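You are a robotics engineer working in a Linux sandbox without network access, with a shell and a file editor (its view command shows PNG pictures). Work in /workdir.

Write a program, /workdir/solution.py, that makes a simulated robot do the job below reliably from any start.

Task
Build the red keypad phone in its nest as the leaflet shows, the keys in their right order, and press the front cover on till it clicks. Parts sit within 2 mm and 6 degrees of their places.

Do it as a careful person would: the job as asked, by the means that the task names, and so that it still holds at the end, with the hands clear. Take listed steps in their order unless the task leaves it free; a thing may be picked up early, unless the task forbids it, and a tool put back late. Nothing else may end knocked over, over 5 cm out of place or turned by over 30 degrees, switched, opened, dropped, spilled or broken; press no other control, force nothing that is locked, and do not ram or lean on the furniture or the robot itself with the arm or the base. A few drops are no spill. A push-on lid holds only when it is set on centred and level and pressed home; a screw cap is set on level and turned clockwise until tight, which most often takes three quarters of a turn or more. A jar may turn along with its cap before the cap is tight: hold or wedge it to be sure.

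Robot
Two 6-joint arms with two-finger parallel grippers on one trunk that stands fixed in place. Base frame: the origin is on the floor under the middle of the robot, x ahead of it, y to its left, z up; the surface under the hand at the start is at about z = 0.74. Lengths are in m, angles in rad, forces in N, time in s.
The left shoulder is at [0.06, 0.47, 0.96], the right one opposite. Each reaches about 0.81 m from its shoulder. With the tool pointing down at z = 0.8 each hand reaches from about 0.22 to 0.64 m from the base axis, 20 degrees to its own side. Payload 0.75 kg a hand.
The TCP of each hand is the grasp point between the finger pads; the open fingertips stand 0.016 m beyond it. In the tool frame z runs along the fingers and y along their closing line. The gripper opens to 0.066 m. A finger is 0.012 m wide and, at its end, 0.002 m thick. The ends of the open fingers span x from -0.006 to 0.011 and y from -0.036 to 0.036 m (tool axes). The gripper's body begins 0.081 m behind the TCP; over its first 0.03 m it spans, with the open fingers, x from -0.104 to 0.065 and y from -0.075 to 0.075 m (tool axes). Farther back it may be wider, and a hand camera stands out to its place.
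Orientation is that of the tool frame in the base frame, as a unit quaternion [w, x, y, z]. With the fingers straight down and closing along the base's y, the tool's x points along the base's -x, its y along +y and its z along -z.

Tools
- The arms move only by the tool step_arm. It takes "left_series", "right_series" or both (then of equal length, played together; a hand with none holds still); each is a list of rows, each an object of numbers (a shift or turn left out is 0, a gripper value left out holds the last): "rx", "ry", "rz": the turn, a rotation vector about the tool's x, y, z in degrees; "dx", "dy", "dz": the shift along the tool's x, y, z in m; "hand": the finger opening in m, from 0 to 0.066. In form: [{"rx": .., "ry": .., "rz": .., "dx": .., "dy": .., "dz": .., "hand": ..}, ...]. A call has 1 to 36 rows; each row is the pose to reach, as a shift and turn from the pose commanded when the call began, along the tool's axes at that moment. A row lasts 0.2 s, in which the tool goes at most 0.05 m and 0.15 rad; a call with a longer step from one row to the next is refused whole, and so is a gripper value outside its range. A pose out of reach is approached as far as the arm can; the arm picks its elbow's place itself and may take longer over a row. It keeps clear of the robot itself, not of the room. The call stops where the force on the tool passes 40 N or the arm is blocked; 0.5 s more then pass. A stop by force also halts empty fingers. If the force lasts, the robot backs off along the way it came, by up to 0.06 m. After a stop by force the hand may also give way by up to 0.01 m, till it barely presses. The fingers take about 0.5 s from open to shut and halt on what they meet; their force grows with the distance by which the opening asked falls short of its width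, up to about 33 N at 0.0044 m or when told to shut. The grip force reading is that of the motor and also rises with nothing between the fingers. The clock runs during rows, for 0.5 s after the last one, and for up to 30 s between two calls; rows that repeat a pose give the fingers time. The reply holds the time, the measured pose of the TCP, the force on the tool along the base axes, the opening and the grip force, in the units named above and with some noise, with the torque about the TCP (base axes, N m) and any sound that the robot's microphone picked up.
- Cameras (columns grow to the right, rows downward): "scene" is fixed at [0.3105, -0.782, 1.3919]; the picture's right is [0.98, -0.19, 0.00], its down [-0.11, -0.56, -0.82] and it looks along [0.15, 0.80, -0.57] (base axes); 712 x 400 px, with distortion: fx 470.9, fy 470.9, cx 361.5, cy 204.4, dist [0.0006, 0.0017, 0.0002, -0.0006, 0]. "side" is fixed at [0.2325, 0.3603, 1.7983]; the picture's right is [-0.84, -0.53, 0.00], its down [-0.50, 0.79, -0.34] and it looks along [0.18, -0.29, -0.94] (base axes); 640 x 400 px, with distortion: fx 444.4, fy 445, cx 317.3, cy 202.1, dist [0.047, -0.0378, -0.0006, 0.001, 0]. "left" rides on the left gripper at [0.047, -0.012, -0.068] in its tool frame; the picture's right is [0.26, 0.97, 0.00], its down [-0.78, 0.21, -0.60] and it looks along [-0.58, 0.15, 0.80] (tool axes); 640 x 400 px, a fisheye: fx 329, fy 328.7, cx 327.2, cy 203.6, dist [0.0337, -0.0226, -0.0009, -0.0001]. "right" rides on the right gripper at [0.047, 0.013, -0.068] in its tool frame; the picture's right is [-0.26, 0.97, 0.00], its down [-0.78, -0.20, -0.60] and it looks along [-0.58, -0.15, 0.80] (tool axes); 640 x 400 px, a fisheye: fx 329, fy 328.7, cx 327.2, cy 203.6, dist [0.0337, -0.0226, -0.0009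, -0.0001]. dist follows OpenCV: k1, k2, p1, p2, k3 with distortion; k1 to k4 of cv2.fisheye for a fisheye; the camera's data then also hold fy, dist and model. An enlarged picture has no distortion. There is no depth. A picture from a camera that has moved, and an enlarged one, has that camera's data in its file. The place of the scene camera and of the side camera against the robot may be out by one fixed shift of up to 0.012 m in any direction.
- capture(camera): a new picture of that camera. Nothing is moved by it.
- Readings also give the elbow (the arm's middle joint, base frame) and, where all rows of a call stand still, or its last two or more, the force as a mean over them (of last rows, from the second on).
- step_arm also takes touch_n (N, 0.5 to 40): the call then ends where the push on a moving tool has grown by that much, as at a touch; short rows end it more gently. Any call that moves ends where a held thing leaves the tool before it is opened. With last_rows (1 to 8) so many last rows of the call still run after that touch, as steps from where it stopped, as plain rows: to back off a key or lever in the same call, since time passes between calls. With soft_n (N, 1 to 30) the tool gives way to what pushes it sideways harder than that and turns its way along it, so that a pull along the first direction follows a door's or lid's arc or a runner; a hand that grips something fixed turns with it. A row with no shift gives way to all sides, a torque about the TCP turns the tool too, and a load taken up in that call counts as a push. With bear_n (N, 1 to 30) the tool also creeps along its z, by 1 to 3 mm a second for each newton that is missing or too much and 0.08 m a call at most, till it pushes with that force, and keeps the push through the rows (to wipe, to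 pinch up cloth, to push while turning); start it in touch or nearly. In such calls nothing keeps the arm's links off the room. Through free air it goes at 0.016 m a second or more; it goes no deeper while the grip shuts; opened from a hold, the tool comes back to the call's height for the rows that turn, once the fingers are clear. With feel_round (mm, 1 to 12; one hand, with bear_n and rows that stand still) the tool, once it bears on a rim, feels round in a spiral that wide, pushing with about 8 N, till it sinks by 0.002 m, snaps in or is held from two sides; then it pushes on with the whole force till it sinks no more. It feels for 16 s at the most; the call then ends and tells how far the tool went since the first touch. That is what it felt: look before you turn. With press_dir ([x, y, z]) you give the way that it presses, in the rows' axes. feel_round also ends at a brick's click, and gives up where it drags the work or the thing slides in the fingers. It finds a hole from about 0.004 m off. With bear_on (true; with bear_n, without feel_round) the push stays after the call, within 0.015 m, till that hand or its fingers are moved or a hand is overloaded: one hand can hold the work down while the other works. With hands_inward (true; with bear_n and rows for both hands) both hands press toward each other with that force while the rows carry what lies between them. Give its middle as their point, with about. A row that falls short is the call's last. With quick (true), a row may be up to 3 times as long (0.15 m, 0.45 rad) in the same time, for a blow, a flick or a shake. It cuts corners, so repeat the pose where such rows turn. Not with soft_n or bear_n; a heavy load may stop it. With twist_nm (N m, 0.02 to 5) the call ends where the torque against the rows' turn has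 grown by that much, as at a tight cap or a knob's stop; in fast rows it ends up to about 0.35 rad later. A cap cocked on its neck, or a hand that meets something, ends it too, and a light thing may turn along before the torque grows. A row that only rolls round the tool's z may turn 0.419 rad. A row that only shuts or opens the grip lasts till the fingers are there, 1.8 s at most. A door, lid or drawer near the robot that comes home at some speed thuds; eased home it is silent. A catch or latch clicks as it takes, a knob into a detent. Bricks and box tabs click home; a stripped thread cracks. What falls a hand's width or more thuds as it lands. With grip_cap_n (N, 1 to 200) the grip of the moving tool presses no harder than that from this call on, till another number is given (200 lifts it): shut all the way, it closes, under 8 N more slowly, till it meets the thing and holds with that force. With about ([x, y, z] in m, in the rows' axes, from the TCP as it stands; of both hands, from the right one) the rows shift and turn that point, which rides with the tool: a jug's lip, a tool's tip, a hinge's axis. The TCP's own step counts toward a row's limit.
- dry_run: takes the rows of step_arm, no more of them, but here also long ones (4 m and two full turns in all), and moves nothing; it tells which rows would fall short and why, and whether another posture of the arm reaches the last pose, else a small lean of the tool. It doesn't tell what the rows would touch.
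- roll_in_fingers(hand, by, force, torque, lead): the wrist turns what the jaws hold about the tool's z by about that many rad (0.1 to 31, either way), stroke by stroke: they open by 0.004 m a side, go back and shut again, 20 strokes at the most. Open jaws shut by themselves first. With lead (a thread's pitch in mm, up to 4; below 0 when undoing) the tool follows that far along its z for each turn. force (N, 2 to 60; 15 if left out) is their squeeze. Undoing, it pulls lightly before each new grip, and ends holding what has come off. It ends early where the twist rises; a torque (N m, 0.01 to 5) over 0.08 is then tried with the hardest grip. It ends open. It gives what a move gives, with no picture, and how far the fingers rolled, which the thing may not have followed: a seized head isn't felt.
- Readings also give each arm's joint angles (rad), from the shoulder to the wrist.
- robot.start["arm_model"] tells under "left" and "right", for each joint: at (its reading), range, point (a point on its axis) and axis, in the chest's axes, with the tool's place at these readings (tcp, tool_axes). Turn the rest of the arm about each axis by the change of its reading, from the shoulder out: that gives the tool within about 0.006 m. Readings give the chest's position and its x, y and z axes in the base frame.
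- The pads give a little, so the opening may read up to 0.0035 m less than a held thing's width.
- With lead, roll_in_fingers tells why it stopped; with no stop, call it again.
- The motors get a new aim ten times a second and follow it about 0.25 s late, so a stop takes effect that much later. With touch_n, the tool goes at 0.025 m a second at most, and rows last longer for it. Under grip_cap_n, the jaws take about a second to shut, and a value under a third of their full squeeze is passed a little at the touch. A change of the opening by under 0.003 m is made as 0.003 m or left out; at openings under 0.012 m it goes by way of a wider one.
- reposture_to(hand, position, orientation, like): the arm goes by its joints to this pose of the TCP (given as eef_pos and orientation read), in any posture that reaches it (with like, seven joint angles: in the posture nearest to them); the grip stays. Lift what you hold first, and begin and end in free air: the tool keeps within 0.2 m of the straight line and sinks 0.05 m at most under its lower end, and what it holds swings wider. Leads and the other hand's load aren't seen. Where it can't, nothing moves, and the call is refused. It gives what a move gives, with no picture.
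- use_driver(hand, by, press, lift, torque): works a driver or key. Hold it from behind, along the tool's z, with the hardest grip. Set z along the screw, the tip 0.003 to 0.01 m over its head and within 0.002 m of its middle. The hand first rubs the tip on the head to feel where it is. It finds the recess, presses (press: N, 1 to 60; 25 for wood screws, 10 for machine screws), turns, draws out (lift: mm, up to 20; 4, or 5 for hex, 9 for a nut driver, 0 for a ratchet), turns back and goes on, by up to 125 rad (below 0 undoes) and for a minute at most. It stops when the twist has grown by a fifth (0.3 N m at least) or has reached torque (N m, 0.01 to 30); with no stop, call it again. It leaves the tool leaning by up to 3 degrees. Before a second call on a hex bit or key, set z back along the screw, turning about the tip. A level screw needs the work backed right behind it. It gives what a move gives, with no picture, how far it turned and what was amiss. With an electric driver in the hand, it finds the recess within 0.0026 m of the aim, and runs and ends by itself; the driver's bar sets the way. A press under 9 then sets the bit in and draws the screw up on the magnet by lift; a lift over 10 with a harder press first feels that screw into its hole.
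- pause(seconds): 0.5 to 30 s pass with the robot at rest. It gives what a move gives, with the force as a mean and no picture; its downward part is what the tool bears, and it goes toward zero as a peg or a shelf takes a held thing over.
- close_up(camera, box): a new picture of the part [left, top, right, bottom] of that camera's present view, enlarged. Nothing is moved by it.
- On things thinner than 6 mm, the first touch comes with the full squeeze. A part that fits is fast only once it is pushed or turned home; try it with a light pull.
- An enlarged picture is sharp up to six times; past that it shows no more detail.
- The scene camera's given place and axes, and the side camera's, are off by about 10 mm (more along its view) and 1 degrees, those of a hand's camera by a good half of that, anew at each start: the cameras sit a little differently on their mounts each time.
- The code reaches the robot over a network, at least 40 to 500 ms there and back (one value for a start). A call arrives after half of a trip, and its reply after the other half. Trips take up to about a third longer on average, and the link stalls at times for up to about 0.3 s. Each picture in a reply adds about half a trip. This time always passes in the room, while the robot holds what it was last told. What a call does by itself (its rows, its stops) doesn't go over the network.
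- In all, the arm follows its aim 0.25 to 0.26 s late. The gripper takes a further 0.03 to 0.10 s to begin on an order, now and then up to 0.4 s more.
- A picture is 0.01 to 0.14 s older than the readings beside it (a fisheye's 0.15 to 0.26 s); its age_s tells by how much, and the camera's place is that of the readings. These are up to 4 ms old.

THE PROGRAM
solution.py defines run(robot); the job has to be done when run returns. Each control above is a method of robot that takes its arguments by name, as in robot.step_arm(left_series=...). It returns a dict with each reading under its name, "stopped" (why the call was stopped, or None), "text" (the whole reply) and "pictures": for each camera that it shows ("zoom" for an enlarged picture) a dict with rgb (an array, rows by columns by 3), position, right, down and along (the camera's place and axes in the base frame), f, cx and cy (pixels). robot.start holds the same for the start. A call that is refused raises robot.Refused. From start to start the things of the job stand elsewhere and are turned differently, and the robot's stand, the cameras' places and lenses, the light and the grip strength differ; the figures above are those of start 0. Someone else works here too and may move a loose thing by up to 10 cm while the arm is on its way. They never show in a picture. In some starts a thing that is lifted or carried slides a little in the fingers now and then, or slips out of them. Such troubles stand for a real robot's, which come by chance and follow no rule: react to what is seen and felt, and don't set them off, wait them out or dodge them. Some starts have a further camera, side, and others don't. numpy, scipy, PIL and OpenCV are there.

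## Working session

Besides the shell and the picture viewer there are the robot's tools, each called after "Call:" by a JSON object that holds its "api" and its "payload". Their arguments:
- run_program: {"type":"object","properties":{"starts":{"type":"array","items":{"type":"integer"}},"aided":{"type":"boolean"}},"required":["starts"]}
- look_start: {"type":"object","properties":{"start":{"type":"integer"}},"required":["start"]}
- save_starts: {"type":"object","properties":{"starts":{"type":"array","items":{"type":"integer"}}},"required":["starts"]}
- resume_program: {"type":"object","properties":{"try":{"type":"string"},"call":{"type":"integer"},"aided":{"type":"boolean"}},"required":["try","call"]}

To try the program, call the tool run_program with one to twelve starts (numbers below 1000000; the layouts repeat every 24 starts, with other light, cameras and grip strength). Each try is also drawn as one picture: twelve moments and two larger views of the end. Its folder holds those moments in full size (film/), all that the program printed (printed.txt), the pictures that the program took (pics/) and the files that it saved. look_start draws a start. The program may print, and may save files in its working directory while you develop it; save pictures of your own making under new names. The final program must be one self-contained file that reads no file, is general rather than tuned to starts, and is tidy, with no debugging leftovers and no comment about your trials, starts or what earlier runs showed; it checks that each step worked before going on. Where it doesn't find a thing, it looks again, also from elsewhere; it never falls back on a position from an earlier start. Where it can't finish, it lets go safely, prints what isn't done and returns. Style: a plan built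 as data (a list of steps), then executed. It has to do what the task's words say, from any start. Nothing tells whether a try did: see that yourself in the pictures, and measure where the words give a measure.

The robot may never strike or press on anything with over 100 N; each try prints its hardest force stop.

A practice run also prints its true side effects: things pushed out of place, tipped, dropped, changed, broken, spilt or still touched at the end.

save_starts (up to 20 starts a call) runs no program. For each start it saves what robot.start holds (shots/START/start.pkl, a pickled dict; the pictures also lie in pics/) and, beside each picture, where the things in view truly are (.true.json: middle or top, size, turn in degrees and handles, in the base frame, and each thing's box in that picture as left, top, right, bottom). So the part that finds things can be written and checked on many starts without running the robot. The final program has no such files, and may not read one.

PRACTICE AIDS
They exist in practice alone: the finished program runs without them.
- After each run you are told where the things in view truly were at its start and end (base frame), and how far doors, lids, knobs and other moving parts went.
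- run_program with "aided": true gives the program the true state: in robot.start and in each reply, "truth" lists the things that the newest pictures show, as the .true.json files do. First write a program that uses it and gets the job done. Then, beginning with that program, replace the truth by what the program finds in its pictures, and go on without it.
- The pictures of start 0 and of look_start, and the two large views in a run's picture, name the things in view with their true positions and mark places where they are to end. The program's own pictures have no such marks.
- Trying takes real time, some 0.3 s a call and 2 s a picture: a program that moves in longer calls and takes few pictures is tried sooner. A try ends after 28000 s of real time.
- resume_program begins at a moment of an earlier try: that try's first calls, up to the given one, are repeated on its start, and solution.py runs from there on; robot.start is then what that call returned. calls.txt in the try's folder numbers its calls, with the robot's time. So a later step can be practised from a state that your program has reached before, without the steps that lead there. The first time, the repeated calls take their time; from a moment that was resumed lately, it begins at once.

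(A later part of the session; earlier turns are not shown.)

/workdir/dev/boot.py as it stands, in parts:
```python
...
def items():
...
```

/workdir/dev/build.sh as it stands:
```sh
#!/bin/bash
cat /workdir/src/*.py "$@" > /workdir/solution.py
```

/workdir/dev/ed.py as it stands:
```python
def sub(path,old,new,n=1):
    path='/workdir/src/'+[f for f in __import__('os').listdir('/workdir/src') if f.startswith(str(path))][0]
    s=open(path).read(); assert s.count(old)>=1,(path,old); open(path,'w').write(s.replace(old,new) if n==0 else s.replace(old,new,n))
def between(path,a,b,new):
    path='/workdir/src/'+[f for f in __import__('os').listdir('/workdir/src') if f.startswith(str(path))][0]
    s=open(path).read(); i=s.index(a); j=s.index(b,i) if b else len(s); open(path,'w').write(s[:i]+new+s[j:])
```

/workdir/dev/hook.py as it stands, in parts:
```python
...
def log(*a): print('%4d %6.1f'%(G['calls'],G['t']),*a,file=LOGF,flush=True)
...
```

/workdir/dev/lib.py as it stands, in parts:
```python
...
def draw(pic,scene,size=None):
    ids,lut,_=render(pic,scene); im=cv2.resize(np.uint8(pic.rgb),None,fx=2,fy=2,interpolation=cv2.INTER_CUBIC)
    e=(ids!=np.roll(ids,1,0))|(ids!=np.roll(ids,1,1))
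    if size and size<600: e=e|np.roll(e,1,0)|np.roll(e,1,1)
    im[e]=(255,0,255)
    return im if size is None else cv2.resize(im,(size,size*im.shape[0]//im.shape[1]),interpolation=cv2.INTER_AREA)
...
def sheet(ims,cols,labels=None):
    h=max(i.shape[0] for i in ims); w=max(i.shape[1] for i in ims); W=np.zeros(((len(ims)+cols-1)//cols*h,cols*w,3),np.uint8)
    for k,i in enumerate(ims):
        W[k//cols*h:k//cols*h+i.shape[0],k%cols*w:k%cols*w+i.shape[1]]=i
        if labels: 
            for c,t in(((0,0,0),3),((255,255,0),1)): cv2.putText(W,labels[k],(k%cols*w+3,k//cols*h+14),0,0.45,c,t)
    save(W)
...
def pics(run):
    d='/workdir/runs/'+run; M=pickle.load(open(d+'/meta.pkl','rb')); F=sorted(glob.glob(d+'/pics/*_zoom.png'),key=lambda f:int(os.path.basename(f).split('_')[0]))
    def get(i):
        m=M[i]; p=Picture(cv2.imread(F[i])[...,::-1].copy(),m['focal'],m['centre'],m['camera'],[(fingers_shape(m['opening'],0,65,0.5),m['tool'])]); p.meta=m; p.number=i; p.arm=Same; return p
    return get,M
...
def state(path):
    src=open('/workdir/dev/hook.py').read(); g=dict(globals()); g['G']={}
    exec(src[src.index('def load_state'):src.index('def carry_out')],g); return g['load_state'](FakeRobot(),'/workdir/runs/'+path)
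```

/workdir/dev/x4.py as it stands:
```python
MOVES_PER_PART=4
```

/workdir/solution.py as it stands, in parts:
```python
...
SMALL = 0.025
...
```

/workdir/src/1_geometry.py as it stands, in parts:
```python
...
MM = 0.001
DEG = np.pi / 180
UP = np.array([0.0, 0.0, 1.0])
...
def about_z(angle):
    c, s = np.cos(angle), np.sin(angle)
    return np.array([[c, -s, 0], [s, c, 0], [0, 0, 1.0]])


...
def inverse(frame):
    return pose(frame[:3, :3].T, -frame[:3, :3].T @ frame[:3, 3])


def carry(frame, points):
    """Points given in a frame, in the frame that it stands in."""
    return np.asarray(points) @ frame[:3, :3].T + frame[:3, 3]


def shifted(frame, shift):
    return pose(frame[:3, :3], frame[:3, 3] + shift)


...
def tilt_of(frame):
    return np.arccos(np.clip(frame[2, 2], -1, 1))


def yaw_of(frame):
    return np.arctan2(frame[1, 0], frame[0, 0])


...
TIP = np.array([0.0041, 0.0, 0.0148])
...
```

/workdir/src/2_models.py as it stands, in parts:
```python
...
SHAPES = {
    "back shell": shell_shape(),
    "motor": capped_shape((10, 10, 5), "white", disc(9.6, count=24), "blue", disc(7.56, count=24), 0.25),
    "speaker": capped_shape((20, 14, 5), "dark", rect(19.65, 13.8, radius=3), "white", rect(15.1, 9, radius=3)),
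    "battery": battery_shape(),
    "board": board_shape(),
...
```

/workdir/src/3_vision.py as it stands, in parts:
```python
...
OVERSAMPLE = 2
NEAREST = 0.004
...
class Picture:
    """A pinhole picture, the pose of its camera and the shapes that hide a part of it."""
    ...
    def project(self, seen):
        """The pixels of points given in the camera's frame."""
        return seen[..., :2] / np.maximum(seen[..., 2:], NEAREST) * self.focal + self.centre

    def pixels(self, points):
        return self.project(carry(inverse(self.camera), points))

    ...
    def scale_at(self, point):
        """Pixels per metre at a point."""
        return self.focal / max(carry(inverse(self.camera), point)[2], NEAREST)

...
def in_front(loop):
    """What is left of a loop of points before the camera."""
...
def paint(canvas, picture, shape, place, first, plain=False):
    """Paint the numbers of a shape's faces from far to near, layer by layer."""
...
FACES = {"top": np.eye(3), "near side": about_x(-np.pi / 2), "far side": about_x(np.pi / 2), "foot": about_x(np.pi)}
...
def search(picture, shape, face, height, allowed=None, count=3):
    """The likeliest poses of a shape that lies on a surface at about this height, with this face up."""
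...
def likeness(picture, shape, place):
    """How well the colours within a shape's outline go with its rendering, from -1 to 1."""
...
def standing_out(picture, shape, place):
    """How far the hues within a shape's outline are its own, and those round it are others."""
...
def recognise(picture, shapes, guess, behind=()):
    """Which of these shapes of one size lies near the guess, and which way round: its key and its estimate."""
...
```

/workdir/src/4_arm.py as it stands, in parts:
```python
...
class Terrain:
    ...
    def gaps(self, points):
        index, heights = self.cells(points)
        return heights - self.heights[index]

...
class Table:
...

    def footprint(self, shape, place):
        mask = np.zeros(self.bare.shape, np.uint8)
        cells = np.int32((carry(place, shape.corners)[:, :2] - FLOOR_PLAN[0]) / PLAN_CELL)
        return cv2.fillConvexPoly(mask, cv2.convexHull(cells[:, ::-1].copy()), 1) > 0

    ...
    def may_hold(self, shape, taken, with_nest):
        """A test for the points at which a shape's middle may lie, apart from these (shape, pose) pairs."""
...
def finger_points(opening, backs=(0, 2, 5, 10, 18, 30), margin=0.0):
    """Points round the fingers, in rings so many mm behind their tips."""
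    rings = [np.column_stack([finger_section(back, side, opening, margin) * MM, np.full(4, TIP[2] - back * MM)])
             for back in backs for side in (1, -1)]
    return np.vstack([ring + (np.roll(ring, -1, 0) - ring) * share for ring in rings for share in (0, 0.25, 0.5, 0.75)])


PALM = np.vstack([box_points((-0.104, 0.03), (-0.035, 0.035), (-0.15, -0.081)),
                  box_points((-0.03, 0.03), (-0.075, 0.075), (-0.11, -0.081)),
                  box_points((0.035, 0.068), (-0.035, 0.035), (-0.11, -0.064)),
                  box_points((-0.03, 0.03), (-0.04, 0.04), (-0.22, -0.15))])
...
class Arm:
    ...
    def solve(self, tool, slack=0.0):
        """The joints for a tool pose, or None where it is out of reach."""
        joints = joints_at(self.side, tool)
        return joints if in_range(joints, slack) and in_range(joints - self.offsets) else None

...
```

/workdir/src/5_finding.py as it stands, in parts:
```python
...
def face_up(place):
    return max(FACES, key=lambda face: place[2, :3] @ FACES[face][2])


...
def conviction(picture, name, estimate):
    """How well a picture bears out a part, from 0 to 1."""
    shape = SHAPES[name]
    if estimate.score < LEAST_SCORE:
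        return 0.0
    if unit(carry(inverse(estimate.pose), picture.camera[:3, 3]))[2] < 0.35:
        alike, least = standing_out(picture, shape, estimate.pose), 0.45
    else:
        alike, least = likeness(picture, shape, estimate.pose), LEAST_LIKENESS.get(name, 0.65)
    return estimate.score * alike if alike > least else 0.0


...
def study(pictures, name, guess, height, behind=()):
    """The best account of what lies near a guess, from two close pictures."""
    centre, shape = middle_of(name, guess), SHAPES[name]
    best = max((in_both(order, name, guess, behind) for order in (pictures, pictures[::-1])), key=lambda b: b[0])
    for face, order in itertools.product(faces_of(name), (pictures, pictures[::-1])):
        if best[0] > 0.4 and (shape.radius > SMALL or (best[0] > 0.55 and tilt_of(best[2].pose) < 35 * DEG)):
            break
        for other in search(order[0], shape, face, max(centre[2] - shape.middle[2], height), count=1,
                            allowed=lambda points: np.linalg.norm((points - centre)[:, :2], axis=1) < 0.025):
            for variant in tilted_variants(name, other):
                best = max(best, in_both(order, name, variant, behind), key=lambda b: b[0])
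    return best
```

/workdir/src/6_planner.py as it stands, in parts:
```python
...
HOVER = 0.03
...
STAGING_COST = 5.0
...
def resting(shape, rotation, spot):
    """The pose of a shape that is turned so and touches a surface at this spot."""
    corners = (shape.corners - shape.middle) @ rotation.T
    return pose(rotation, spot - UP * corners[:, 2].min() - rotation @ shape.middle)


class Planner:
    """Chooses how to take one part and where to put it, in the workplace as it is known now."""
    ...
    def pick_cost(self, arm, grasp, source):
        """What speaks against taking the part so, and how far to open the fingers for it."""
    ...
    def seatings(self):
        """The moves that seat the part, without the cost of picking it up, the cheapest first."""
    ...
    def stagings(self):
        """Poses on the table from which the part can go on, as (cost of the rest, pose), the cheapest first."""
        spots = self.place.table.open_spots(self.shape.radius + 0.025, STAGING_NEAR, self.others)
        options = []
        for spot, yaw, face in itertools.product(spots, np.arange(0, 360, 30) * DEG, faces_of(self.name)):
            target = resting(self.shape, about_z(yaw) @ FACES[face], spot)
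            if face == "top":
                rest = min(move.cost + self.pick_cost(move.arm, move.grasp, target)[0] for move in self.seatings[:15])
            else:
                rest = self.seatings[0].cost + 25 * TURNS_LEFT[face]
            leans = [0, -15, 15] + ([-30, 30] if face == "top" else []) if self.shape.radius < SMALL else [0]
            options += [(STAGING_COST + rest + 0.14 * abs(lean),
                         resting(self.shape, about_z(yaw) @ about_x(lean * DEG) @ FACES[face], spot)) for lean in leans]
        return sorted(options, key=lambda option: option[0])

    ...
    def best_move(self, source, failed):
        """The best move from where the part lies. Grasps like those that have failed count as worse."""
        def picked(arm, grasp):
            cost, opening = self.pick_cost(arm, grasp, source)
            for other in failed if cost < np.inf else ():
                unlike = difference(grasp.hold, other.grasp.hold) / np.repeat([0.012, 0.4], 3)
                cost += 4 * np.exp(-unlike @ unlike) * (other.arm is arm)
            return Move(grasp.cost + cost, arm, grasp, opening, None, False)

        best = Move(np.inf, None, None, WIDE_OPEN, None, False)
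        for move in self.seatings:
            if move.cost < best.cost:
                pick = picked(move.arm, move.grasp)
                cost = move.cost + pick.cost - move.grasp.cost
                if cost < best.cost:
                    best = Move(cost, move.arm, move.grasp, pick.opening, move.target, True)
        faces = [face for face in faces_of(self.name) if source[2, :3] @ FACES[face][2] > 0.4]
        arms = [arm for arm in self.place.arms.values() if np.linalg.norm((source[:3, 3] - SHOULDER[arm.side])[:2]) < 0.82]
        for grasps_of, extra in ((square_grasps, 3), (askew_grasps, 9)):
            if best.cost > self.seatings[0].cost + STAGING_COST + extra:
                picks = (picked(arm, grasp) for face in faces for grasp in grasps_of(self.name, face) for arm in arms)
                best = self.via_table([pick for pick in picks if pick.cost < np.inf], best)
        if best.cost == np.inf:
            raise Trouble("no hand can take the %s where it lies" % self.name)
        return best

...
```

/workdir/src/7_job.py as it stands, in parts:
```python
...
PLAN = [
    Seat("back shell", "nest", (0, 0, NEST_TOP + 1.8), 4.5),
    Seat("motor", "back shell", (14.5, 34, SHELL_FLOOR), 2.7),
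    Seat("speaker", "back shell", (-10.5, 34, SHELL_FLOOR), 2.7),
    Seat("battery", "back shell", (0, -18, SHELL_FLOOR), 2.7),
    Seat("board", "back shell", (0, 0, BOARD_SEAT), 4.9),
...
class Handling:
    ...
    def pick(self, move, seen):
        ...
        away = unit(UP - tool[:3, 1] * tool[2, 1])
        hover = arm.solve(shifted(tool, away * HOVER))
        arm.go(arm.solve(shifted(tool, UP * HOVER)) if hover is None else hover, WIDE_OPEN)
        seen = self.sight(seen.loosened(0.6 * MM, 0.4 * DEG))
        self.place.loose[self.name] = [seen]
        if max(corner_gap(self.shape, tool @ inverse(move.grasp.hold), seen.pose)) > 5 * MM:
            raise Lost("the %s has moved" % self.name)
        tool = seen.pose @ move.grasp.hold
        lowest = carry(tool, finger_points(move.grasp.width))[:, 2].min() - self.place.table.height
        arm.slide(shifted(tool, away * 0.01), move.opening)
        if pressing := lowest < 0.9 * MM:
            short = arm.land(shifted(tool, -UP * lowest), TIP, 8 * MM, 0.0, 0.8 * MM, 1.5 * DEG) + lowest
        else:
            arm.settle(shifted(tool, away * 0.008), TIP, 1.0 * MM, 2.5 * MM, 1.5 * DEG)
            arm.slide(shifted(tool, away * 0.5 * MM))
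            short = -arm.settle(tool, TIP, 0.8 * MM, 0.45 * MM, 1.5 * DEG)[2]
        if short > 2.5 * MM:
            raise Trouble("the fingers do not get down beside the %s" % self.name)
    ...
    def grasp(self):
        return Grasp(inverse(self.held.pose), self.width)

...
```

```bash
cd /workdir/dev; export OMP_NUM_THREADS=1 OPENBLAS_NUM_THREADS=1; cat >> lib.py <<'E'
def P(p): return '[%.1f %.1f %.1f|y%.1f t%.1f]'%(*(p[:3,3]*1e3),yaw_of(p)/DEG,tilt_of(p)/DEG)
def zoom(p,sh,pl,size=400,m=0.002):
    c=p.pixels(carry(pl,sh.middle)); r=int(p.scale_at(pl[:3,3])*(sh.radius*1.0+m)); z=size/2/r
    return Picture(cv2.warpAffine(p.rgb,np.array([[z,0,size/2-z*c[0]],[0,z,size/2-z*c[1]]]),(size,size),flags=cv2.INTER_CUBIC),p.focal*z,(p.centre-c)*z+size/2,p.camera,())
def show(p,sh,pl,size=400,m=0.004,plain=False): return cv2.resize(draw(zoom(p,sh,pl,size,m),[] if plain else [(sh,pl)]),(size,size),interpolation=cv2.INTER_AREA)
def survey_pics(run,w):
    get,M=pics(run); last=int([l for l in open('/workdir/runs/%s/log.txt'%run) if 'survey pic' in l][0].split('pic')[1].split()[0])
    first=max(i for i,m in enumerate(M) if m['by']=='calibrate')+8
    return [get(i) for i in range(first,last+1)]
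E
cat > t8.py <<'E'
from lib import *
run='023_start5'; w=state(run+'/state_0.pkl'); ps=survey_pics(run,w); print(len(ps)); name='row 456'; sh=SHAPES[name]
known={n:v[0] for n,v in w.loose.items() if n!=name}
allowed=w.table.may_hold(sh,[(SHAPES[o],s.pose) for o,s in known.items()],False); ims=[];lab=[]
for face in ('near side','far side','foot'):
    guesses = [(g,p) for p in ps for g in search(p, sh, face, w.table.height + 0.004, allowed, 3)]
    for g,p in sorted(guesses,key=lambda x:-x[0].score)[:6]:
        _,e=recognise(p,{name:sh},g); t='%s g%.2f s%.2f o%.2f l%.2f'%(face[:4],g.score,e.score,standing_out(p,sh,e.pose),likeness(p,sh,e.pose))
        print(t,p.number,P(e.pose)); ims.append(show(p,sh,e.pose,270)); lab.append(t)
sheet(ims,6,lab)
E
python t8.py
```

```text
24
near g1.01 s0.62 o0.55 l0.94 44 [669.1 -97.8 760.6|y-116.3 t122.8]
near g0.98 s0.61 o0.55 l0.92 44 [669.2 -98.8 757.3|y-114.7 t125.9]
near g0.98 s0.49 o0.46 l0.80 44 [671.4 -93.2 760.1|y-116.9 t123.7]
near g0.93 s0.07 o0.41 l-0.43 36 [599.2 11.4 748.9|y108.5 t81.8]
near g0.92 s0.32 o0.79 l0.12 45 [443.4 -91.6 753.3|y74.0 t85.2]
near g0.91 s0.03 o0.45 l0.04 45 [565.6 2.8 747.7|y85.9 t91.3]
far  g1.00 s0.65 o0.55 l0.94 44 [669.4 -97.7 759.2|y63.8 t123.3]
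far  g0.99 s0.30 o0.63 l0.53 44 [668.4 -96.8 758.6|y63.4 t101.6]
far  g0.99 s0.67 o0.55 l0.95 44 [669.7 -97.7 757.7|y64.0 t124.4]
far  g0.93 s0.53 o0.61 l0.64 36 [593.0 9.9 760.1|y107.8 t101.5]
far  g0.92 s0.03 o0.46 l0.04 45 [565.4 1.9 749.5|y-94.8 t93.7]
far  g0.92 s0.24 o0.59 l0.12 45 [440.1 -90.4 743.9|y-104.2 t65.0]
foot g0.98 s0.51 o0.67 l0.93 44 [671.1 -97.2 751.4|y64.4 t144.9]
foot g0.94 s0.63 o0.64 l0.48 44 [671.3 -99.0 753.1|y62.7 t165.1]
foot g0.92 s0.33 o0.48 l0.60 45 [561.7 5.8 748.7|y-94.3 t164.1]
foot g0.91 s0.71 o0.59 l0.55 30 [573.9 428.9 755.6|y-90.2 t174.1]
foot g0.91 s0.66 o0.77 l0.30 35 [662.5 -87.2 761.8|y70.6 t146.7]
foot g0.91 s0.80 o0.61 l0.71 24 [574.2 433.3 754.0|y86.6 t165.2]
```

View /workdir/dev/v.png

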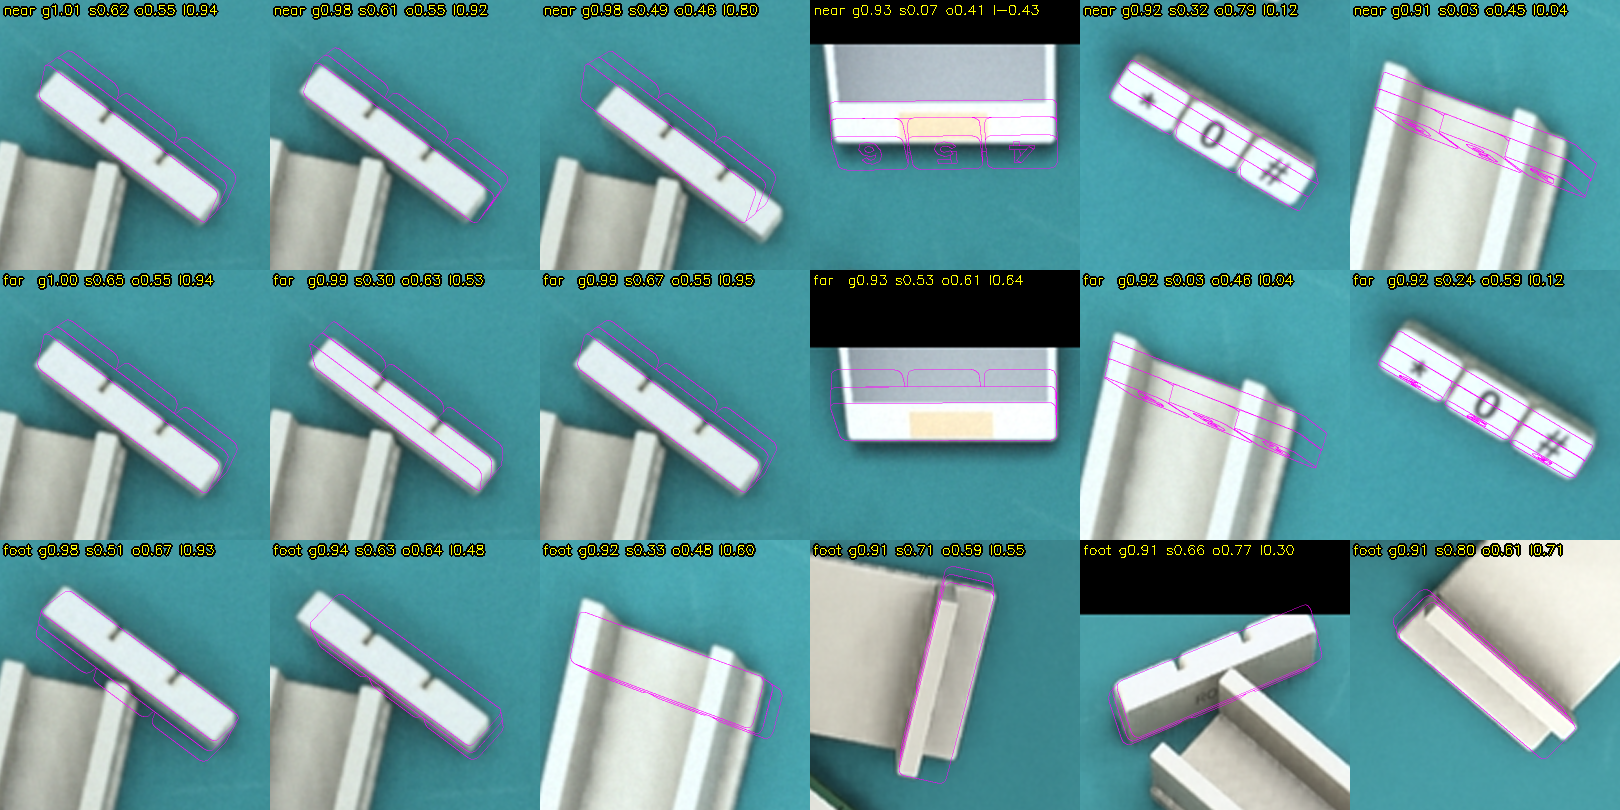

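```bash
cd /workdir/dev; export OMP_NUM_THREADS=1 OPENBLAS_NUM_THREADS=1; cat > e.py <<'E'
from ed import *
between('3','def facing','def in_front','''def normals_of(quads):
    normals = np.cross(quads[:, 1] - quads[:, 0], quads[:, 3] - quads[:, 0])
    return normals / np.linalg.norm(normals, axis=1, keepdims=True)


def facing(quads, eye):
    return ((eye - quads[:, 0]) * normals_of(quads)).sum(axis=1) > 0


''')
between('3','def paint','def render','''def paint(canvas, picture, shape, place, first, plain=False):
    """Paint the numbers of a shape's faces from far to near: two for each slab, for light and for shade."""
    seen = inverse(picture.camera) @ place
    eye = inverse(seen)[:3, 3]

    def grid(points):
        return np.round(np.clip((picture.project(points) + 0.5) * OVERSAMPLE - 0.5, -3e4, 3e4) * 16).astype(np.int32)

    def loops_of(rings):
        return [loop for loop in (grid(in_front(carry(seen, ring))) for ring in rings) if len(loop)]

    faces = []
    for index, (slab, (under, over)) in enumerate(zip(shape.slabs, shape.caps)):
        if eye[2] > slab.top * MM:
            faces.append((slab.top * MM - eye[2], index, 2 * index + (place[2, 2] < 0.5), loops_of(over)))
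        elif eye[2] < slab.bottom * MM < slab.top * MM:
            faces.append((eye[2] - slab.bottom * MM, -index, 2 * index + (place[2, 2] > -0.5), loops_of(under)))
    front = facing(shape.pieces, eye)
    pieces = shape.pieces[front]
    numbers = 2 * shape.piece_slab[front] + (normals_of(pieces) @ place[2, :3] < 0.75)
    away, quads = (pieces.mean(axis=1) - eye).round(7), carry(seen, pieces)
    faces += [(-abs(step[2]), -np.hypot(step[0], step[1]), number, loops_of([piece]) if near else [drawn])
              for step, number, piece, drawn, near in zip(away, numbers, pieces, grid(quads),
                                                          quads[..., 2].min(axis=1) < NEAREST)]
    for _, _, number, loops in sorted(faces, key=lambda face: face[:2]):
        if loops:
            cv2.fillPoly(canvas, loops, int(first if plain else first + number), cv2.LINE_8, 4)


''')
E
python e.py; python t8.py
```

```text
24
near g1.01 s0.76 o0.84 l0.96 44 [665.6 -97.1 758.1|y-116.9 t92.5]
near g0.98 s0.76 o0.84 l0.96 44 [665.7 -97.0 757.4|y-116.7 t92.1]
near g0.98 s0.68 o0.83 l0.97 44 [666.3 -96.7 754.7|y-116.3 t93.3]
near g0.93 s0.56 o0.42 l0.97 36 [594.1 9.7 748.0|y-72.2 t84.1]
near g0.92 s0.60 o0.57 l0.78 45 [443.7 -91.1 746.5|y74.0 t84.1]
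near g0.91 s0.17 o0.47 l0.47 45 [559.7 3.1 747.7|y-94.1 t83.6]
far  g1.00 s0.66 o0.83 l0.98 44 [665.4 -97.3 758.2|y63.4 t92.2]
far  g0.99 s0.66 o0.83 l0.96 44 [665.3 -97.2 758.8|y63.0 t92.3]
far  g0.99 s0.68 o0.81 l0.97 44 [666.0 -96.9 755.6|y63.5 t92.6]
far  g0.93 s0.56 o0.42 l0.95 36 [593.4 9.3 749.5|y106.6 t83.5]
far  g0.92 s0.18 o0.47 l0.47 45 [559.2 2.3 749.2|y85.8 t83.2]
far  g0.92 s0.59 o0.59 l0.76 45 [443.2 -91.1 745.4|y-105.7 t84.4]
foot g0.98 s0.51 o0.67 l0.93 44 [671.1 -97.2 751.4|y64.4 t144.9]
foot g0.94 s0.63 o0.64 l0.48 44 [671.3 -99.0 753.1|y62.7 t165.1]
foot g0.92 s0.33 o0.48 l0.60 45 [561.7 5.8 748.7|y-94.3 t164.1]
foot g0.91 s0.71 o0.59 l0.55 30 [573.9 428.9 755.6|y-90.2 t174.1]
foot g0.91 s0.66 o0.77 l0.30 35 [662.5 -87.2 761.8|y70.6 t146.7]
foot g0.91 s0.80 o0.61 l0.71 24 [574.2 433.3 754.0|y86.6 t165.2]/workdir/src/3_vision.py:49: RuntimeWarning: invalid value encountered in divide
  return normals / np.linalg.norm(normals, axis=1, keepdims=True)
```

```bash
cd /workdir/dev; export OMP_NUM_THREADS=1 OPENBLAS_NUM_THREADS=1; cat > e.py <<'E'
from ed import *
sub('3','normals / np.linalg.norm(normals, axis=1, keepdims=True)','normals / (np.linalg.norm(normals, axis=1, keepdims=True) + 1e-18)')
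sub('5','''alike, least = standing_out(picture, shape, estimate.pose), 0.45''','''alike, least = standing_out(picture, shape, estimate.pose), max(0.5, 0.33 / estimate.score)''')
sub('5','''        if best[0] > 0.4 and (shape.radius > SMALL or (best[0] > 0.55 and tilt_of(best[2].pose) < 35 * DEG)):
''','''        if best[0] > 0.4 and tilt_of(best[2].pose) < 35 * DEG:
''')
E
python e.py; cat > p2.py <<'E'
from lib import *
import collections
def ready(run,name):
    w=state(run+'/state_99.pkl')
    for st in PLAN:
        if st.part==name: return w,Planner(w,st)
        w.seated.append(st.part); w.loose.pop(st.part,None)
if __name__=='__main__':
 for run,name in (('023_start5','display'),('023_start9','display'),('023_start21','board')):
    w,pl=ready(run,name); src=w.loose[name][0].pose; print(run,P(src),'normal',src[:3,2],'seatings',len(pl.seatings),'%.1f'%pl.seatings[0].cost,'stag',[round(c,1) for c,_ in pl.stagings[:3]])
    for gs in (square_grasps,askew_grasps):
      for arm in w.arms.values():
        C=collections.Counter(); best=[]
        for g in gs(name,'top'):
            tool=src@g.hold
            if abs(tool[2,1])>=0.6: C['roll']+=1
            elif arm.solve(tool,0.02) is None: C['reach']+=1
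            elif arm.solve(shifted(tool,UP*HOVER)) is None: C['hover']+=1
            elif pl.gaps(carry(tool,PALM)).min()<0.003: C['palm']+=1; best.append(pl.gaps(carry(tool,PALM)).min())
            elif carry(tool, finger_points(g.width))[:, 2].min() < w.table.height - 1.5 * MM: C['table']+=1
            else: C['ok']+=1; C['best']=min(C.get('best',1e9),g.cost+pl.pick_cost(arm,g,src)[0])
        print('  ',gs.__name__,arm.side,dict(C),max(best,default=0)*1e3)
E
python p2.py
```

```text
023_start5 [614.3 17.1 744.8|y-71.6 t22.9] normal [-0.37 -0.12  0.92] seatings 159 1.2 stag [np.float64(6.5), np.float64(6.5), np.float64(6.5)]
   square_grasps right {'reach': 456} 0.0
   square_grasps left {'reach': 398, 'palm': 46, 'table': 12} 2.1350764113612364
   askew_grasps right {'reach': 4194, 'roll': 900, 'palm': 6} -16.314719131313993
   askew_grasps left {'reach': 3723, 'palm': 435, 'roll': 900, 'table': 42} 2.8524453883504997
023_start9 [656.5 -76.9 750.2|y-111.8 t25.0] normal [ 0.39 -0.16  0.91] seatings 63 4.1 stag [np.float64(10.9), np.float64(10.9), np.float64(11.0)]
   square_grasps right {'reach': 456} 0.0
   square_grasps left {'reach': 456} 0.0
   askew_grasps right {'roll': 1080, 'reach': 4001, 'ok': 15, 'best': np.float64(14.727421642461554), 'palm': 4} 1.7164514522438612
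   askew_grasps left {'roll': 1080, 'reach': 4020} 0.0
023_start21 [539.6 390.5 739.9|y-96.3 t0.4] normal [0.   0.01 1.  ] seatings 217 4.6 stag [np.float64(12.1), np.float64(12.2), np.float64(12.2)]
   square_grasps right {'reach': 684} 0.0
   square_grasps left {'reach': 495, 'table': 187, 'palm': 2} -5.249695254759934
   askew_grasps right {'reach': 3060} 0.0
   askew_grasps left {'reach': 2023, 'palm': 526, 'table': 477, 'hover': 34} 2.672212183947864
```

```bash
cd /workdir/dev; export OMP_NUM_THREADS=1 OPENBLAS_NUM_THREADS=1; cat > e.py <<'E'
from ed import *
between('6','''            leans = [0, -15, 15] +''','''        return sorted(options''','''            options.append((STAGING_COST + rest, target))
            for (axis, about), steps in itertools.product(((1, about_x), (0, about_y)), (-2, -1, 1, 2)):
                lean = steps * min(15 * DEG, 0.01 / np.abs(FACES[face] @ self.shape.size)[axis])
                if face == "top" or (abs(steps), axis) == (1, 1):
                    options.append((STAGING_COST + rest + 2.1 * abs(steps),
                                    resting(self.shape, about_z(yaw) @ about(lean) @ FACES[face], spot)))
''')
sub('6','''        """The best move from where the part lies. Grasps like those that have failed count as worse."""
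''','''        """The best move from where the part lies. Grasps like those that have failed count as worse."""
        source = shifted(source, UP * (self.place.table.height - self.place.table.height_under(self.shape, source)))

''')
sub('4','''    def footprint(self, shape, place):''','''    def height_under(self, shape, place):
        """The table's height as a part that touches it shows it best, else as the nest does."""
        lowest = carry(place, shape.corners)[:, 2].min()
        return lowest if lowest < self.height + 2.5 * MM else self.height

    def footprint(self, shape, place):''')
sub('7','''[:, 2].min() - self.place.table.height
        arm.slide''','''[:, 2].min() - self.place.table.height_under(self.shape, seen.pose)
        arm.slide''')
E
python e.py; cat > p3.py <<'E'
from p2 import *
def mv(m):
    h=m.grasp.hold
    return '%s%s%s c%.1f w%.0f o%.0f lean%.0f tip%s'%(m.arm.side[0],'' if m.grasp.square is None else '~','>seat' if m.to_seat else '>'+face_up(m.target),m.cost,m.grasp.width*1e3,m.opening*1e3,np.degrees(np.arcsin(h[2,0])),carry(h,TIP)*1e3)+' tool tilt %.0f'%(180-tilt_of(m.target@h)/DEG)+' '+P(m.target)
for a in sys.argv[1:]:
    run,name=a.split(':'); w,pl=ready(run,name); t=time.process_time()
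    try: print(a,mv(pl.best_move(w.loose[name][0].pose,[])),'%.0fs'%(time.process_time()-t))
    except Trouble as e: print(a,e)
E
python p3.py 023_start5:display 023_start9:display 023_start21:board 023_start3:display 023_start4:display; ./build.sh hook.py x4.py
```

```text
023_start5:display l>seat c8.7 w34 o41 lean30 tip[-9.58  0.    3.8 ] tool tilt 30 [565.8 122.0 759.2|y-90.3 t0.0] 1s
023_start9:display r~>top c31.7 w34 o57 lean-44 tip[10.09 -0.33 -3.92] tool tilt 34 [400.0 99.2 752.8|y-90.0 t27.3] 1s
023_start21:board l>seat c8.5 w50 o60 lean-15 tip[ -0.   -50.    -0.21] tool tilt 15 [532.4 28.5 758.6|y-90.1 t0.1] 0s
023_start3:display r>top c15.4 w42 o52 lean20 tip[0.   1.68 3.01] tool tilt 20 [350.0 20.0 741.5|y-60.0 t0.0] 1s
023_start4:display r>top c14.9 w34 o44 lean35 tip[9.48 0.   4.17] tool tilt 35 [350.0 20.0 740.9|y-60.0 t0.0] 1s
```

Call:
{"api": "run_program", "payload": {"starts": [0,1,2,6], "aided": true}}

```text
start 0: the program ran to its end; ended at 607 s after 360 calls; force stops 0; side effects: none; picture: runs/024_start0/film.png
truly, at the start (base frame, m): red back shell middle [0.371, 0.086, 0.746], turned 10.0 degrees; white battery middle [0.564, 0.243, 0.743], turned -117.0 degrees; ringer speaker middle [0.49, 0.282, 0.753], turned -90.0 degrees; keypad board middle [0.591, 0.426, 0.748], turned -82.0 degrees; small display middle [0.632, -0.037, 0.753], turned -75.0 degrees; earpiece middle [0.49, 0.382, 0.753], turned -90.0 degrees; key frame middle [0.439, -0.035, 0.741], turned -70.0 degrees; call key row middle [0.611, -0.109, 0.752], turned -104.0 degrees; key row one to three middle [0.407, -0.105, 0.743], turned -115.0 degrees; key row four to six middle [0.652, -0.168, 0.743], turned -87.0 degrees; key row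 seven to nine middle [0.467, -0.126, 0.754], turned -92.0 degrees; star key row middle [0.493, -0.11, 0.752], turned -86.0 degrees; red front cover middle [0.631, -0.313, 0.744], turned -146.0 degrees
truly, at the end (base frame, m): red back shell middle [0.537, 0.078, 0.756], turned -90.0 degrees; white battery middle [0.516, 0.078, 0.754], turned -90.0 degrees; ringer speaker middle [0.569, 0.089, 0.754], turned -90.0 degrees; keypad board middle [0.596, 0.421, 0.749], turned -85.0 degrees; small display middle [0.632, -0.037, 0.753], turned -75.0 degrees; earpiece middle [0.49, 0.382, 0.753], turned -90.0 degrees; key frame middle [0.439, -0.035, 0.741], turned -70.0 degrees; call key row middle [0.611, -0.109, 0.752], turned -104.0 degrees; key row one to three middle [0.407, -0.105, 0.743], turned -115.0 degrees; key row four to six middle [0.652, -0.168, 0.743], turned -87.0 degrees; key row seven to nine middle [0.467, -0.126, 0.754], turned -92.0 degrees; star key row middle [0.493, -0.11, 0.752], turned -86.0 degrees; red front cover middle [0.631, -0.313, 0.744], turned -146.0 degrees; stubby screwdriver middle [0.33, -0.758, 0.756], turned -86.0 degrees
Stopped: the board could not be seated. Not done: board, earpiece, display, key frame, call row, row 123, row 456, row 789, row *0#, front cover.

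start 1: the program ran to its end; ended at 703 s after 537 calls; force stops 1, the hardest at 40 N; side effects: none; picture: runs/024_start1/film.png
truly, at the start (base frame, m): red back shell middle [0.552, 0.138, 0.746], turned -89.0 degrees; white battery middle [0.663, 0.219, 0.743], turned -66.0 degrees; ringer speaker middle [0.49, 0.232, 0.753], turned -90.0 degrees; vibration motor middle [0.49, 0.282, 0.753], turned -90.0 degrees; keypad board middle [0.601, 0.345, 0.752], turned -84.0 degrees; small display middle [0.662, -0.083, 0.749], turned -66.0 degrees; earpiece middle [0.49, 0.333, 0.753], turned -90.0 degrees; key frame middle [0.522, -0.08, 0.752], turned -102.0 degrees; call key row middle [0.59, -0.11, 0.743], turned -110.0 degrees; key row one to three middle [0.397, -0.059, 0.743], turned -123.0 degrees; key row four to six middle [0.61, -0.217, 0.743], turned -67.0 degrees; key row seven to nine middle [0.443, -0.147, 0.743], turned -126.0 degrees; star key row middle [0.565, -0.197, 0.751], turned -79.0 degrees; red front cover middle [0.651, -0.357, 0.744], turned -111.0 degrees
truly, at the end (base frame, m): red back shell middle [0.537, 0.028, 0.756], turned -90.0 degrees; white battery middle [0.517, 0.028, 0.754], turned -90.0 degrees; ringer speaker middle [0.569, 0.038, 0.754], turned -90.0 degrees; keypad board middle [0.536, 0.028, 0.759], turned -90.0 degrees; small display middle [0.662, -0.083, 0.749], turned -66.0 degrees; key frame middle [0.522, -0.08, 0.752], turned -102.0 degrees; call key row middle [0.59, -0.11, 0.743], turned -110.0 degrees; key row one to three middle [0.397, -0.059, 0.743], turned -123.0 degrees; key row four to six middle [0.61, -0.217, 0.743], turned -67.0 degrees; key row seven to nine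 middle [0.443, -0.147, 0.743], turned -126.0 degrees; star key row middle [0.565, -0.197, 0.751], turned -79.0 degrees; red front cover middle [0.651, -0.357, 0.744], turned -111.0 degrees; stubby screwdriver middle [0.33, -0.807, 0.756], turned -86.0 degrees
Stopped: no hand can take the display where it lies. Not done: display, key frame, call row, row 123, row 456, row 789, row *0#, front cover.

start 2: the program ran to its end; ended at 976 s after 657 calls; force stops 0; side effects: none; picture: runs/024_start2/film.png
truly, at the start (base frame, m): red back shell middle [0.353, 0.219, 0.746], turned -13.0 degrees; white battery middle [0.547, 0.154, 0.743], turned -126.0 degrees; ringer speaker middle [0.49, 0.232, 0.753], turned -90.0 degrees; vibration motor middle [0.49, 0.282, 0.753], turned -90.0 degrees; keypad board middle [0.697, 0.319, 0.747], turned -83.0 degrees; small display middle [0.627, -0.07, 0.751], turned -91.0 degrees; earpiece middle [0.491, 0.337, 0.753], turned -88.0 degrees; key frame middle [0.537, -0.108, 0.75], turned -92.0 degrees; call key row middle [0.701, -0.149, 0.743], turned -89.0 degrees; key row one to three middle [0.393, -0.069, 0.743], turned -121.0 degrees; key row four to six middle [0.557, -0.252, 0.743], turned -108.0 degrees; key row seven to nine middle [0.672, -0.1, 0.743], turned -81.0 degrees; star key row middle [0.416, -0.169, 0.743], turned -80.0 degrees; red front cover middle [0.632, -0.3, 0.744], turned 166.0 degrees
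truly, at the end (base frame, m): red back shell middle [0.537, 0.027, 0.756], turned -90.0 degrees; white battery middle [0.517, 0.027, 0.754], turned -90.0 degrees; ringer speaker middle [0.569, 0.037, 0.754], turned -90.0 degrees; vibration motor middle [0.569, 0.013, 0.754], turned -82.0 degrees; keypad board middle [0.534, 0.027, 0.759], turned -90.0 degrees; small display middle [0.561, 0.027, 0.76], turned -90.0 degrees; earpiece middle [0.587, 0.026, 0.76], turned -89.0 degrees; key frame middle [0.265, 0.041, 0.741], turned -1.0 degrees; call key row middle [0.701, -0.149, 0.743], turned -89.0 degrees; key row one to three middle [0.393, -0.069, 0.743], turned -121.0 degrees; key row four to six middle [0.557, -0.252, 0.743], turned -108.0 degrees; key row seven to nine middle [0.672, -0.1, 0.743], turned -81.0 degrees; star key row middle [0.416, -0.169, 0.743], turned -80.0 degrees; red front cover middle [0.632, -0.3, 0.744], turned 166.0 degrees; stubby screwdriver middle [0.33, -0.808, 0.756], turned -86.0 degrees; jaw screw middle [0.42, -0.795, 0.755], turned -90.0 degrees
Stopped: the key frame could not be seated. Not done: key frame, call row, row 123, row 456, row 789, row *0#, front cover.

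start 6: the program ran to its end; ended at 1688 s after 984 calls; force stops 0; side effects: none; picture: runs/024_start6/film.png
truly, at the start (base frame, m): red back shell middle [0.409, 0.143, 0.746], turned -20.0 degrees; white battery middle [0.55, 0.185, 0.743], turned -120.0 degrees; ringer speaker middle [0.49, 0.232, 0.753], turned -90.0 degrees; vibration motor middle [0.49, 0.282, 0.753], turned -90.0 degrees; keypad board middle [0.594, 0.387, 0.747], turned -120.0 degrees; small display middle [0.638, -0.1, 0.753], turned -91.0 degrees; earpiece middle [0.49, 0.333, 0.753], turned -90.0 degrees; key frame middle [0.567, -0.069, 0.751], turned -91.0 degrees; call key row middle [0.614, -0.162, 0.753], turned -90.0 degrees; key row one to three middle [0.464, -0.067, 0.743], turned -120.0 degrees; key row four to six middle [0.709, -0.18, 0.743], turned -125.0 degrees; key row seven to nine middle [0.464, -0.132, 0.743], turned -125.0 degrees; star key row middle [0.409, -0.118, 0.743], turned -91.0 degrees; red front cover middle [0.629, -0.352, 0.744], turned 1.0 degrees
truly, at the end (base frame, m): red back shell middle [0.537, 0.027, 0.756], turned -90.0 degrees; white battery middle [0.517, 0.027, 0.754], turned -90.0 degrees; ringer speaker middle [0.569, 0.037, 0.754], turned -90.0 degrees; vibration motor middle [0.569, 0.012, 0.754], turned -62.0 degrees; keypad board middle [0.535, 0.027, 0.759], turned -90.0 degrees; small display middle [0.562, 0.027, 0.76], turned -90.0 degrees; earpiece middle [0.587, 0.027, 0.76], turned -90.0 degrees; key frame middle [0.508, 0.027, 0.76], turned -90.0 degrees; call key row middle [0.533, 0.027, 0.762], turned -90.0 degrees; key row one to three middle [0.26, 0.014, 0.743], turned 107.0 degrees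; key row four to six middle [0.709, -0.18, 0.743], turned -125.0 degrees; key row seven to nine middle [0.464, -0.132, 0.743], turned -125.0 degrees; star key row middle [0.409, -0.118, 0.743], turned -91.0 degrees; red front cover middle [0.629, -0.352, 0.744], turned 1.0 degrees; stubby screwdriver middle [0.33, -0.807, 0.756], turned -86.0 degrees; jaw screw middle [0.42, -0.795, 0.755], turned -90.0 degrees
Stopped: the row 123 could not be seated. Not done: row 123, row 456, row 789, row *0#, front cover.
```

```bash
cd /workdir/runs; cat > ../dev/lg.sh <<'E'
#!/bin/bash
# lg.sh run from to : compact log between plan steps
awk -v a=$2 -v b=$3 '/=====/{k=$4} k!="" && k>=a && k<=b' /workdir/runs/$1/log.txt | cut -c1-4,12- | sed -e 's/  */ /g' -e 's/\[ /[/g' -e 's/ cpu [0-9.]*//' -e 's/ tool tilt/ tt/' -e 's/from guess ([^)]*)//' -e 's/support pic/sup/' -e 's/sight pic/see/' -e 's/ q \[.*//' | grep -v 'grip 66.0\|grip .* F 0\.\| > p'
E
chmod +x ../dev/lg.sh; ../dev/lg.sh 024_start0 1 4
```

```text
 170 ===== 1 motor (resume at call 170)
 176 inspect motor True pic 50 [493.8 334.5 752.0|y-90.3 t1.6] 0.51  T[490 332 751|y-90 t0]
 176 plan l>seat c4.1 w10 o20 lean25 tip[0.4 0.4 3.4] tt 29 [573.8 64.3 754.1|y-90.0 t4.7]
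 179 see 51 [493.8 334.4 751.8|y-90.4 t1.5] 0.83 d (0.14 -0.03 -0.18|-0.4 -0.1 -0.1) T[490 332 751|y-90 t0]
 182 settle n 2 miss [-0. -0.9 -0.4 -0.4 0.1 0.2]
 184 settle n 1 miss [-0.3 -0.3 0. -0.2 0.2 0.2]
 185 grip 0.0 -> 9.0 F 15.7
 188 see 52 [493.7 335.4 781.7|y-90.3 t2.2] 0.56 d (-0.20 -0.06 -0.09|-0.6 0.3 -0.0) T[491 333 782|y-90 t0]
 188 as held l>seat c4.1 w10 o66 lean26 tip[1. 0.8 3.8] tt 29 [573.8 64.3 754.1|y-90.0 t4.7] drop 1.3
 192 see 53 [573.4 63.8 762.8|y-90.2 t4.1] 0.95 d (0.37 -0.20 -0.42|-0.5 0.5 0.1) T[569 62 761|y-90 t6]
 194 sup 54 (-0.65 -0.31 0.21|0.1 0.2 -0.0)
 202 settle n 8 miss [-0.3 -0.3 1.2 0. 0.1 -0.3]
 203 land short 0.3 miss [-1.1 0.1 -0.3 -0.2 -0.1 -0.1]
 208 see 55 [574.3 64.7 753.3|y-89.8 t1.8] 0.97 d (-0.26 0.57 -0.33|-1.6 -0.9 0.2) T[570 63 751|y-90 t0]
 210 sup 56 (-0.16 0.37 -0.07|-0.1 0.1 -0.1)
 210 seated? True
 210 ===== 2 speaker (resume at call 210)
 216 inspect speaker True pic 58 [494.0 284.5 752.0|y-89.6 t1.0] 0.82  T[490 282 751|y-90 t0]
 216 plan l>seat c3.8 w20 o30 lean30 tip[0. 1.7 4.5] tt 30 [573.8 89.5 753.6|y-90.0 t0.1]
 219 see 59 [494.2 284.2 752.5|y-89.8 t1.1] 0.93 d (0.30 0.18 0.54|-0.0 0.1 -0.2) T[490 282 751|y-90 t0]
 225 settle n 5 miss [-0.4 0.4 -0.3 0.2 0.1 0.2]
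 229 settle n 3 miss [-0.5 -0. 0.4 0.1 0.1 -0.1]
 230 grip 0.0 -> 19.4 F 12.3
 233 see 60 [494.6 283.1 782.9|y-89.8 t1.1] 0.93 d (0.05 -0.02 0.02|0.5 -0.0 -0.1) T[491 281 781|y-90 t0]
 233 as held l>seat c1.1 w20 o66 lean29 tip[-0. 2. 3.7] tt 29 [573.8 89.5 753.6|y-90.0 t0.1] drop 0.2
 237 see 61 [574.6 88.4 762.7|y-90.4 t2.0] 0.93 d (0.38 1.05 0.28|-0.4 1.9 -0.1) T[570 86 760|y-90 t1]
 239 sup 62 (0.03 0.06 -0.14|-0.2 -0.0 0.1)
 242 settle n 2 miss [0.3 0.3 0.8 -0. -0.1 0. ]
 244 land short 0.4 miss [-0.9 1.2 -0.4 -0.1 0.2 -0. ]
 249 see 63 [573.2 89.2 754.1|y-90.0 t1.1] 0.58 d (0.26 -0.61 0.48|0.5 1.0 0.0) T[569 87 751|y-90 t0]
 251 sup 64 (0.09 -0.61 0.07|-0.1 0.1 0.1)
 251 seated? True
 251 ===== 3 battery (resume at call 251)
 257 inspect battery True pic 66 [568.1 244.9 741.1|y-117.4 t0.2] 0.87  T[564 243 740|y-117 t0]
 257 plan l>seat c1.9 w34 o44 lean-20 tip[0. 0. 2.7] tt 20 [521.8 79.0 753.6|y-90.0 t0.1]
 260 see 67 [568.2 245.1 741.2|y-117.3 t0.1] 0.95 d (-0.20 0.02 0.06|-0.0 -0.2 0.1) T[564 243 740|y-117 t0]
 262 settle n 1 miss [-0.8 0.6 -1. 0.2 0.1 0.2]
 263 settle n 0 miss [0.5 0.3 -0.3 -0.1 -0.2 0.1]
 264 grip 0.0 -> 33.4 F 11.9
 267 see 68 [569.1 244.0 771.4|y-117.4 t0.2] 0.95 d (-0.29 1.92 1.57|0.3 0.1 -0.0) T[565 242 770|y-118 t0]
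 267 as held l>seat c0.4 w34 o66 lean-20 tip[0.3 -0.6 2.5] tt 20 [521.8 79.0 753.6|y-90.0 t0.1] drop 0.0
 271 see 69 [521.3 78.9 761.7|y-90.3 t0.2] 0.89 d (-0.26 -0.60 -1.69|-0.1 0.0 -0.1) T[516 77 759|y-90 t0]
 273 sup 70 (0.16 -0.52 0.08|-0.2 0.0 0.0)
 283 settle n 10 miss [0.5 0.3 0.5 0.1 -0. -0.1]
 284 land short -1.4 miss [0.4 -0.3 1.4 -0.2 -0.3 -0.1]
 289 see 71 [521.3 80.1 753.2|y-90.0 t0.0] 0.89 d (-1.15 -0.45 -0.35|-0.1 0.1 0.1) T[516 78 751|y-90 t0]
 291 sup 72 (-0.79 -0.36 -0.06|-0.1 0.1 0.1)
 291 seated? True
 291 ===== 4 board (resume at call 291)
 297 inspect board True pic 74 [594.4 428.6 747.6|y-82.5 t14.7] 0.78  T[591 426 740|y-82 t15]
 297 plan l>seat c10.2 w50 o57 lean-10 tip[-0. -48.5 0.9] tt 10 [539.8 79.0 759.4|y-90.0 t0.1]
 300 see 75 [594.0 428.6 747.8|y-82.5 t14.9] 0.81 d (0.03 -0.31 0.17|-0.2 -0.1 0.0) T[591 426 740|y-82 t15]
 304 settle n 3 miss [0.2 0.6 0.5 -0. -0.1 0.1]
 306 land short 1.8 miss [-1.4 0.3 -1.8 -0. -1. 0.1]
 307 grip 0.0 -> 49.1 F 12.6
 308 !! step_arm stopped in row 4 (left hand): the held thing left the tool; the commanded pose is now the measured one {'stopped in row 4 (left hand)': 'the held thing left the tool; the commanded pose is now the measured one'}
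 308 TROUBLE in pick Stopped the left arm stopped: stopped in row 4 (left hand): the held thing left the tool; the commanded pose is now the measured one pic 75
 308 > recover
 309 grip 0.0 -> 0.0 F 25.4
 318 inspect board True pic 77 [595.3 429.7 747.8|y-82.1 t14.5] 0.77  T[592 427 740|y-82 t15]
 318 plan l>seat c10.6 w50 o57 lean-15 tip[-0. -22.4 1.3] tt 15 [539.8 79.0 759.4|y-90.0 t0.1]
 321 see 78 [594.7 429.9 747.6|y-82.0 t14.5] 0.80 d (-0.27 -0.55 -0.10|-0.1 -0.0 0.1) T[592 427 740|y-82 t15]
 323 settle n 1 miss [0.5 -0.4 0.6 0.1 0.2 0.2]
 325 land short 2.1 miss [-1.5 -0.5 -2.1 0.1 -0.2 0.3]
 326 grip 0.0 -> 29.6 F 11.3
 326 TROUBLE in pick Trouble the fingers have missed the board pic 78
 326 > recover
 334 inspect board True pic 80 [597.2 426.2 748.1|y-82.6 t16.0] 0.82  T[594 424 740|y-82 t16]
 334 plan l>seat c10.7 w50 o57 lean25 tip[0. 3.2 2.1] tt 25 [539.8 79.0 759.4|y-90.0 t0.1]
 337 see 81 [597.4 426.1 748.2|y-82.6 t16.0] 0.81 d (0.11 0.18 0.10|0.2 -0.0 0.0) T[594 424 740|y-82 t16]
 339 settle n 1 miss [0.2 -0.7 0.1 -0.1 -0.1 -0. ]
 341 land short 2.9 miss [-2.8 -0.9 -2.9 -0. -0.2 0.1]
 341 TROUBLE in pick Trouble the fingers do not get down beside the board pic 81
 341 > recover
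 348 inspect board True pic 83 [597.2 426.2 748.1|y-82.7 t15.9] 0.75  T[594 424 740|y-82 t16]
 348 plan l>seat c11.3 w50 o57 lean25 tip[-0. -21.8 2.1] tt 25 [539.8 79.0 759.4|y-90.0 t0.1]
 351 see 84 [597.4 426.0 748.4|y-82.8 t16.0] 0.80 d (0.34 0.19 0.24|0.1 -0.2 -0.1) T[594 424 740|y-82 t16]
 353 settle n 0 miss [-0.2 -0. -1. -0.1 0.1 0.3]
 355 land short 2.5 miss [-1.6 0. -2.5 -0.4 -0.4 0.7]
 356 !! step_arm stopped in row 1 (left hand): the held thing left the tool; the commanded pose is now the measured one {'stopped in row 1 (left hand)': 'the held thing left the tool; the commanded pose is now the measured one'}
 356 TROUBLE in grip Stopped the left arm stopped: stopped in row 1 (left hand): the held thing left the tool; the commanded pose is now the measured one pic 84
 356 > recover
 360 END
```

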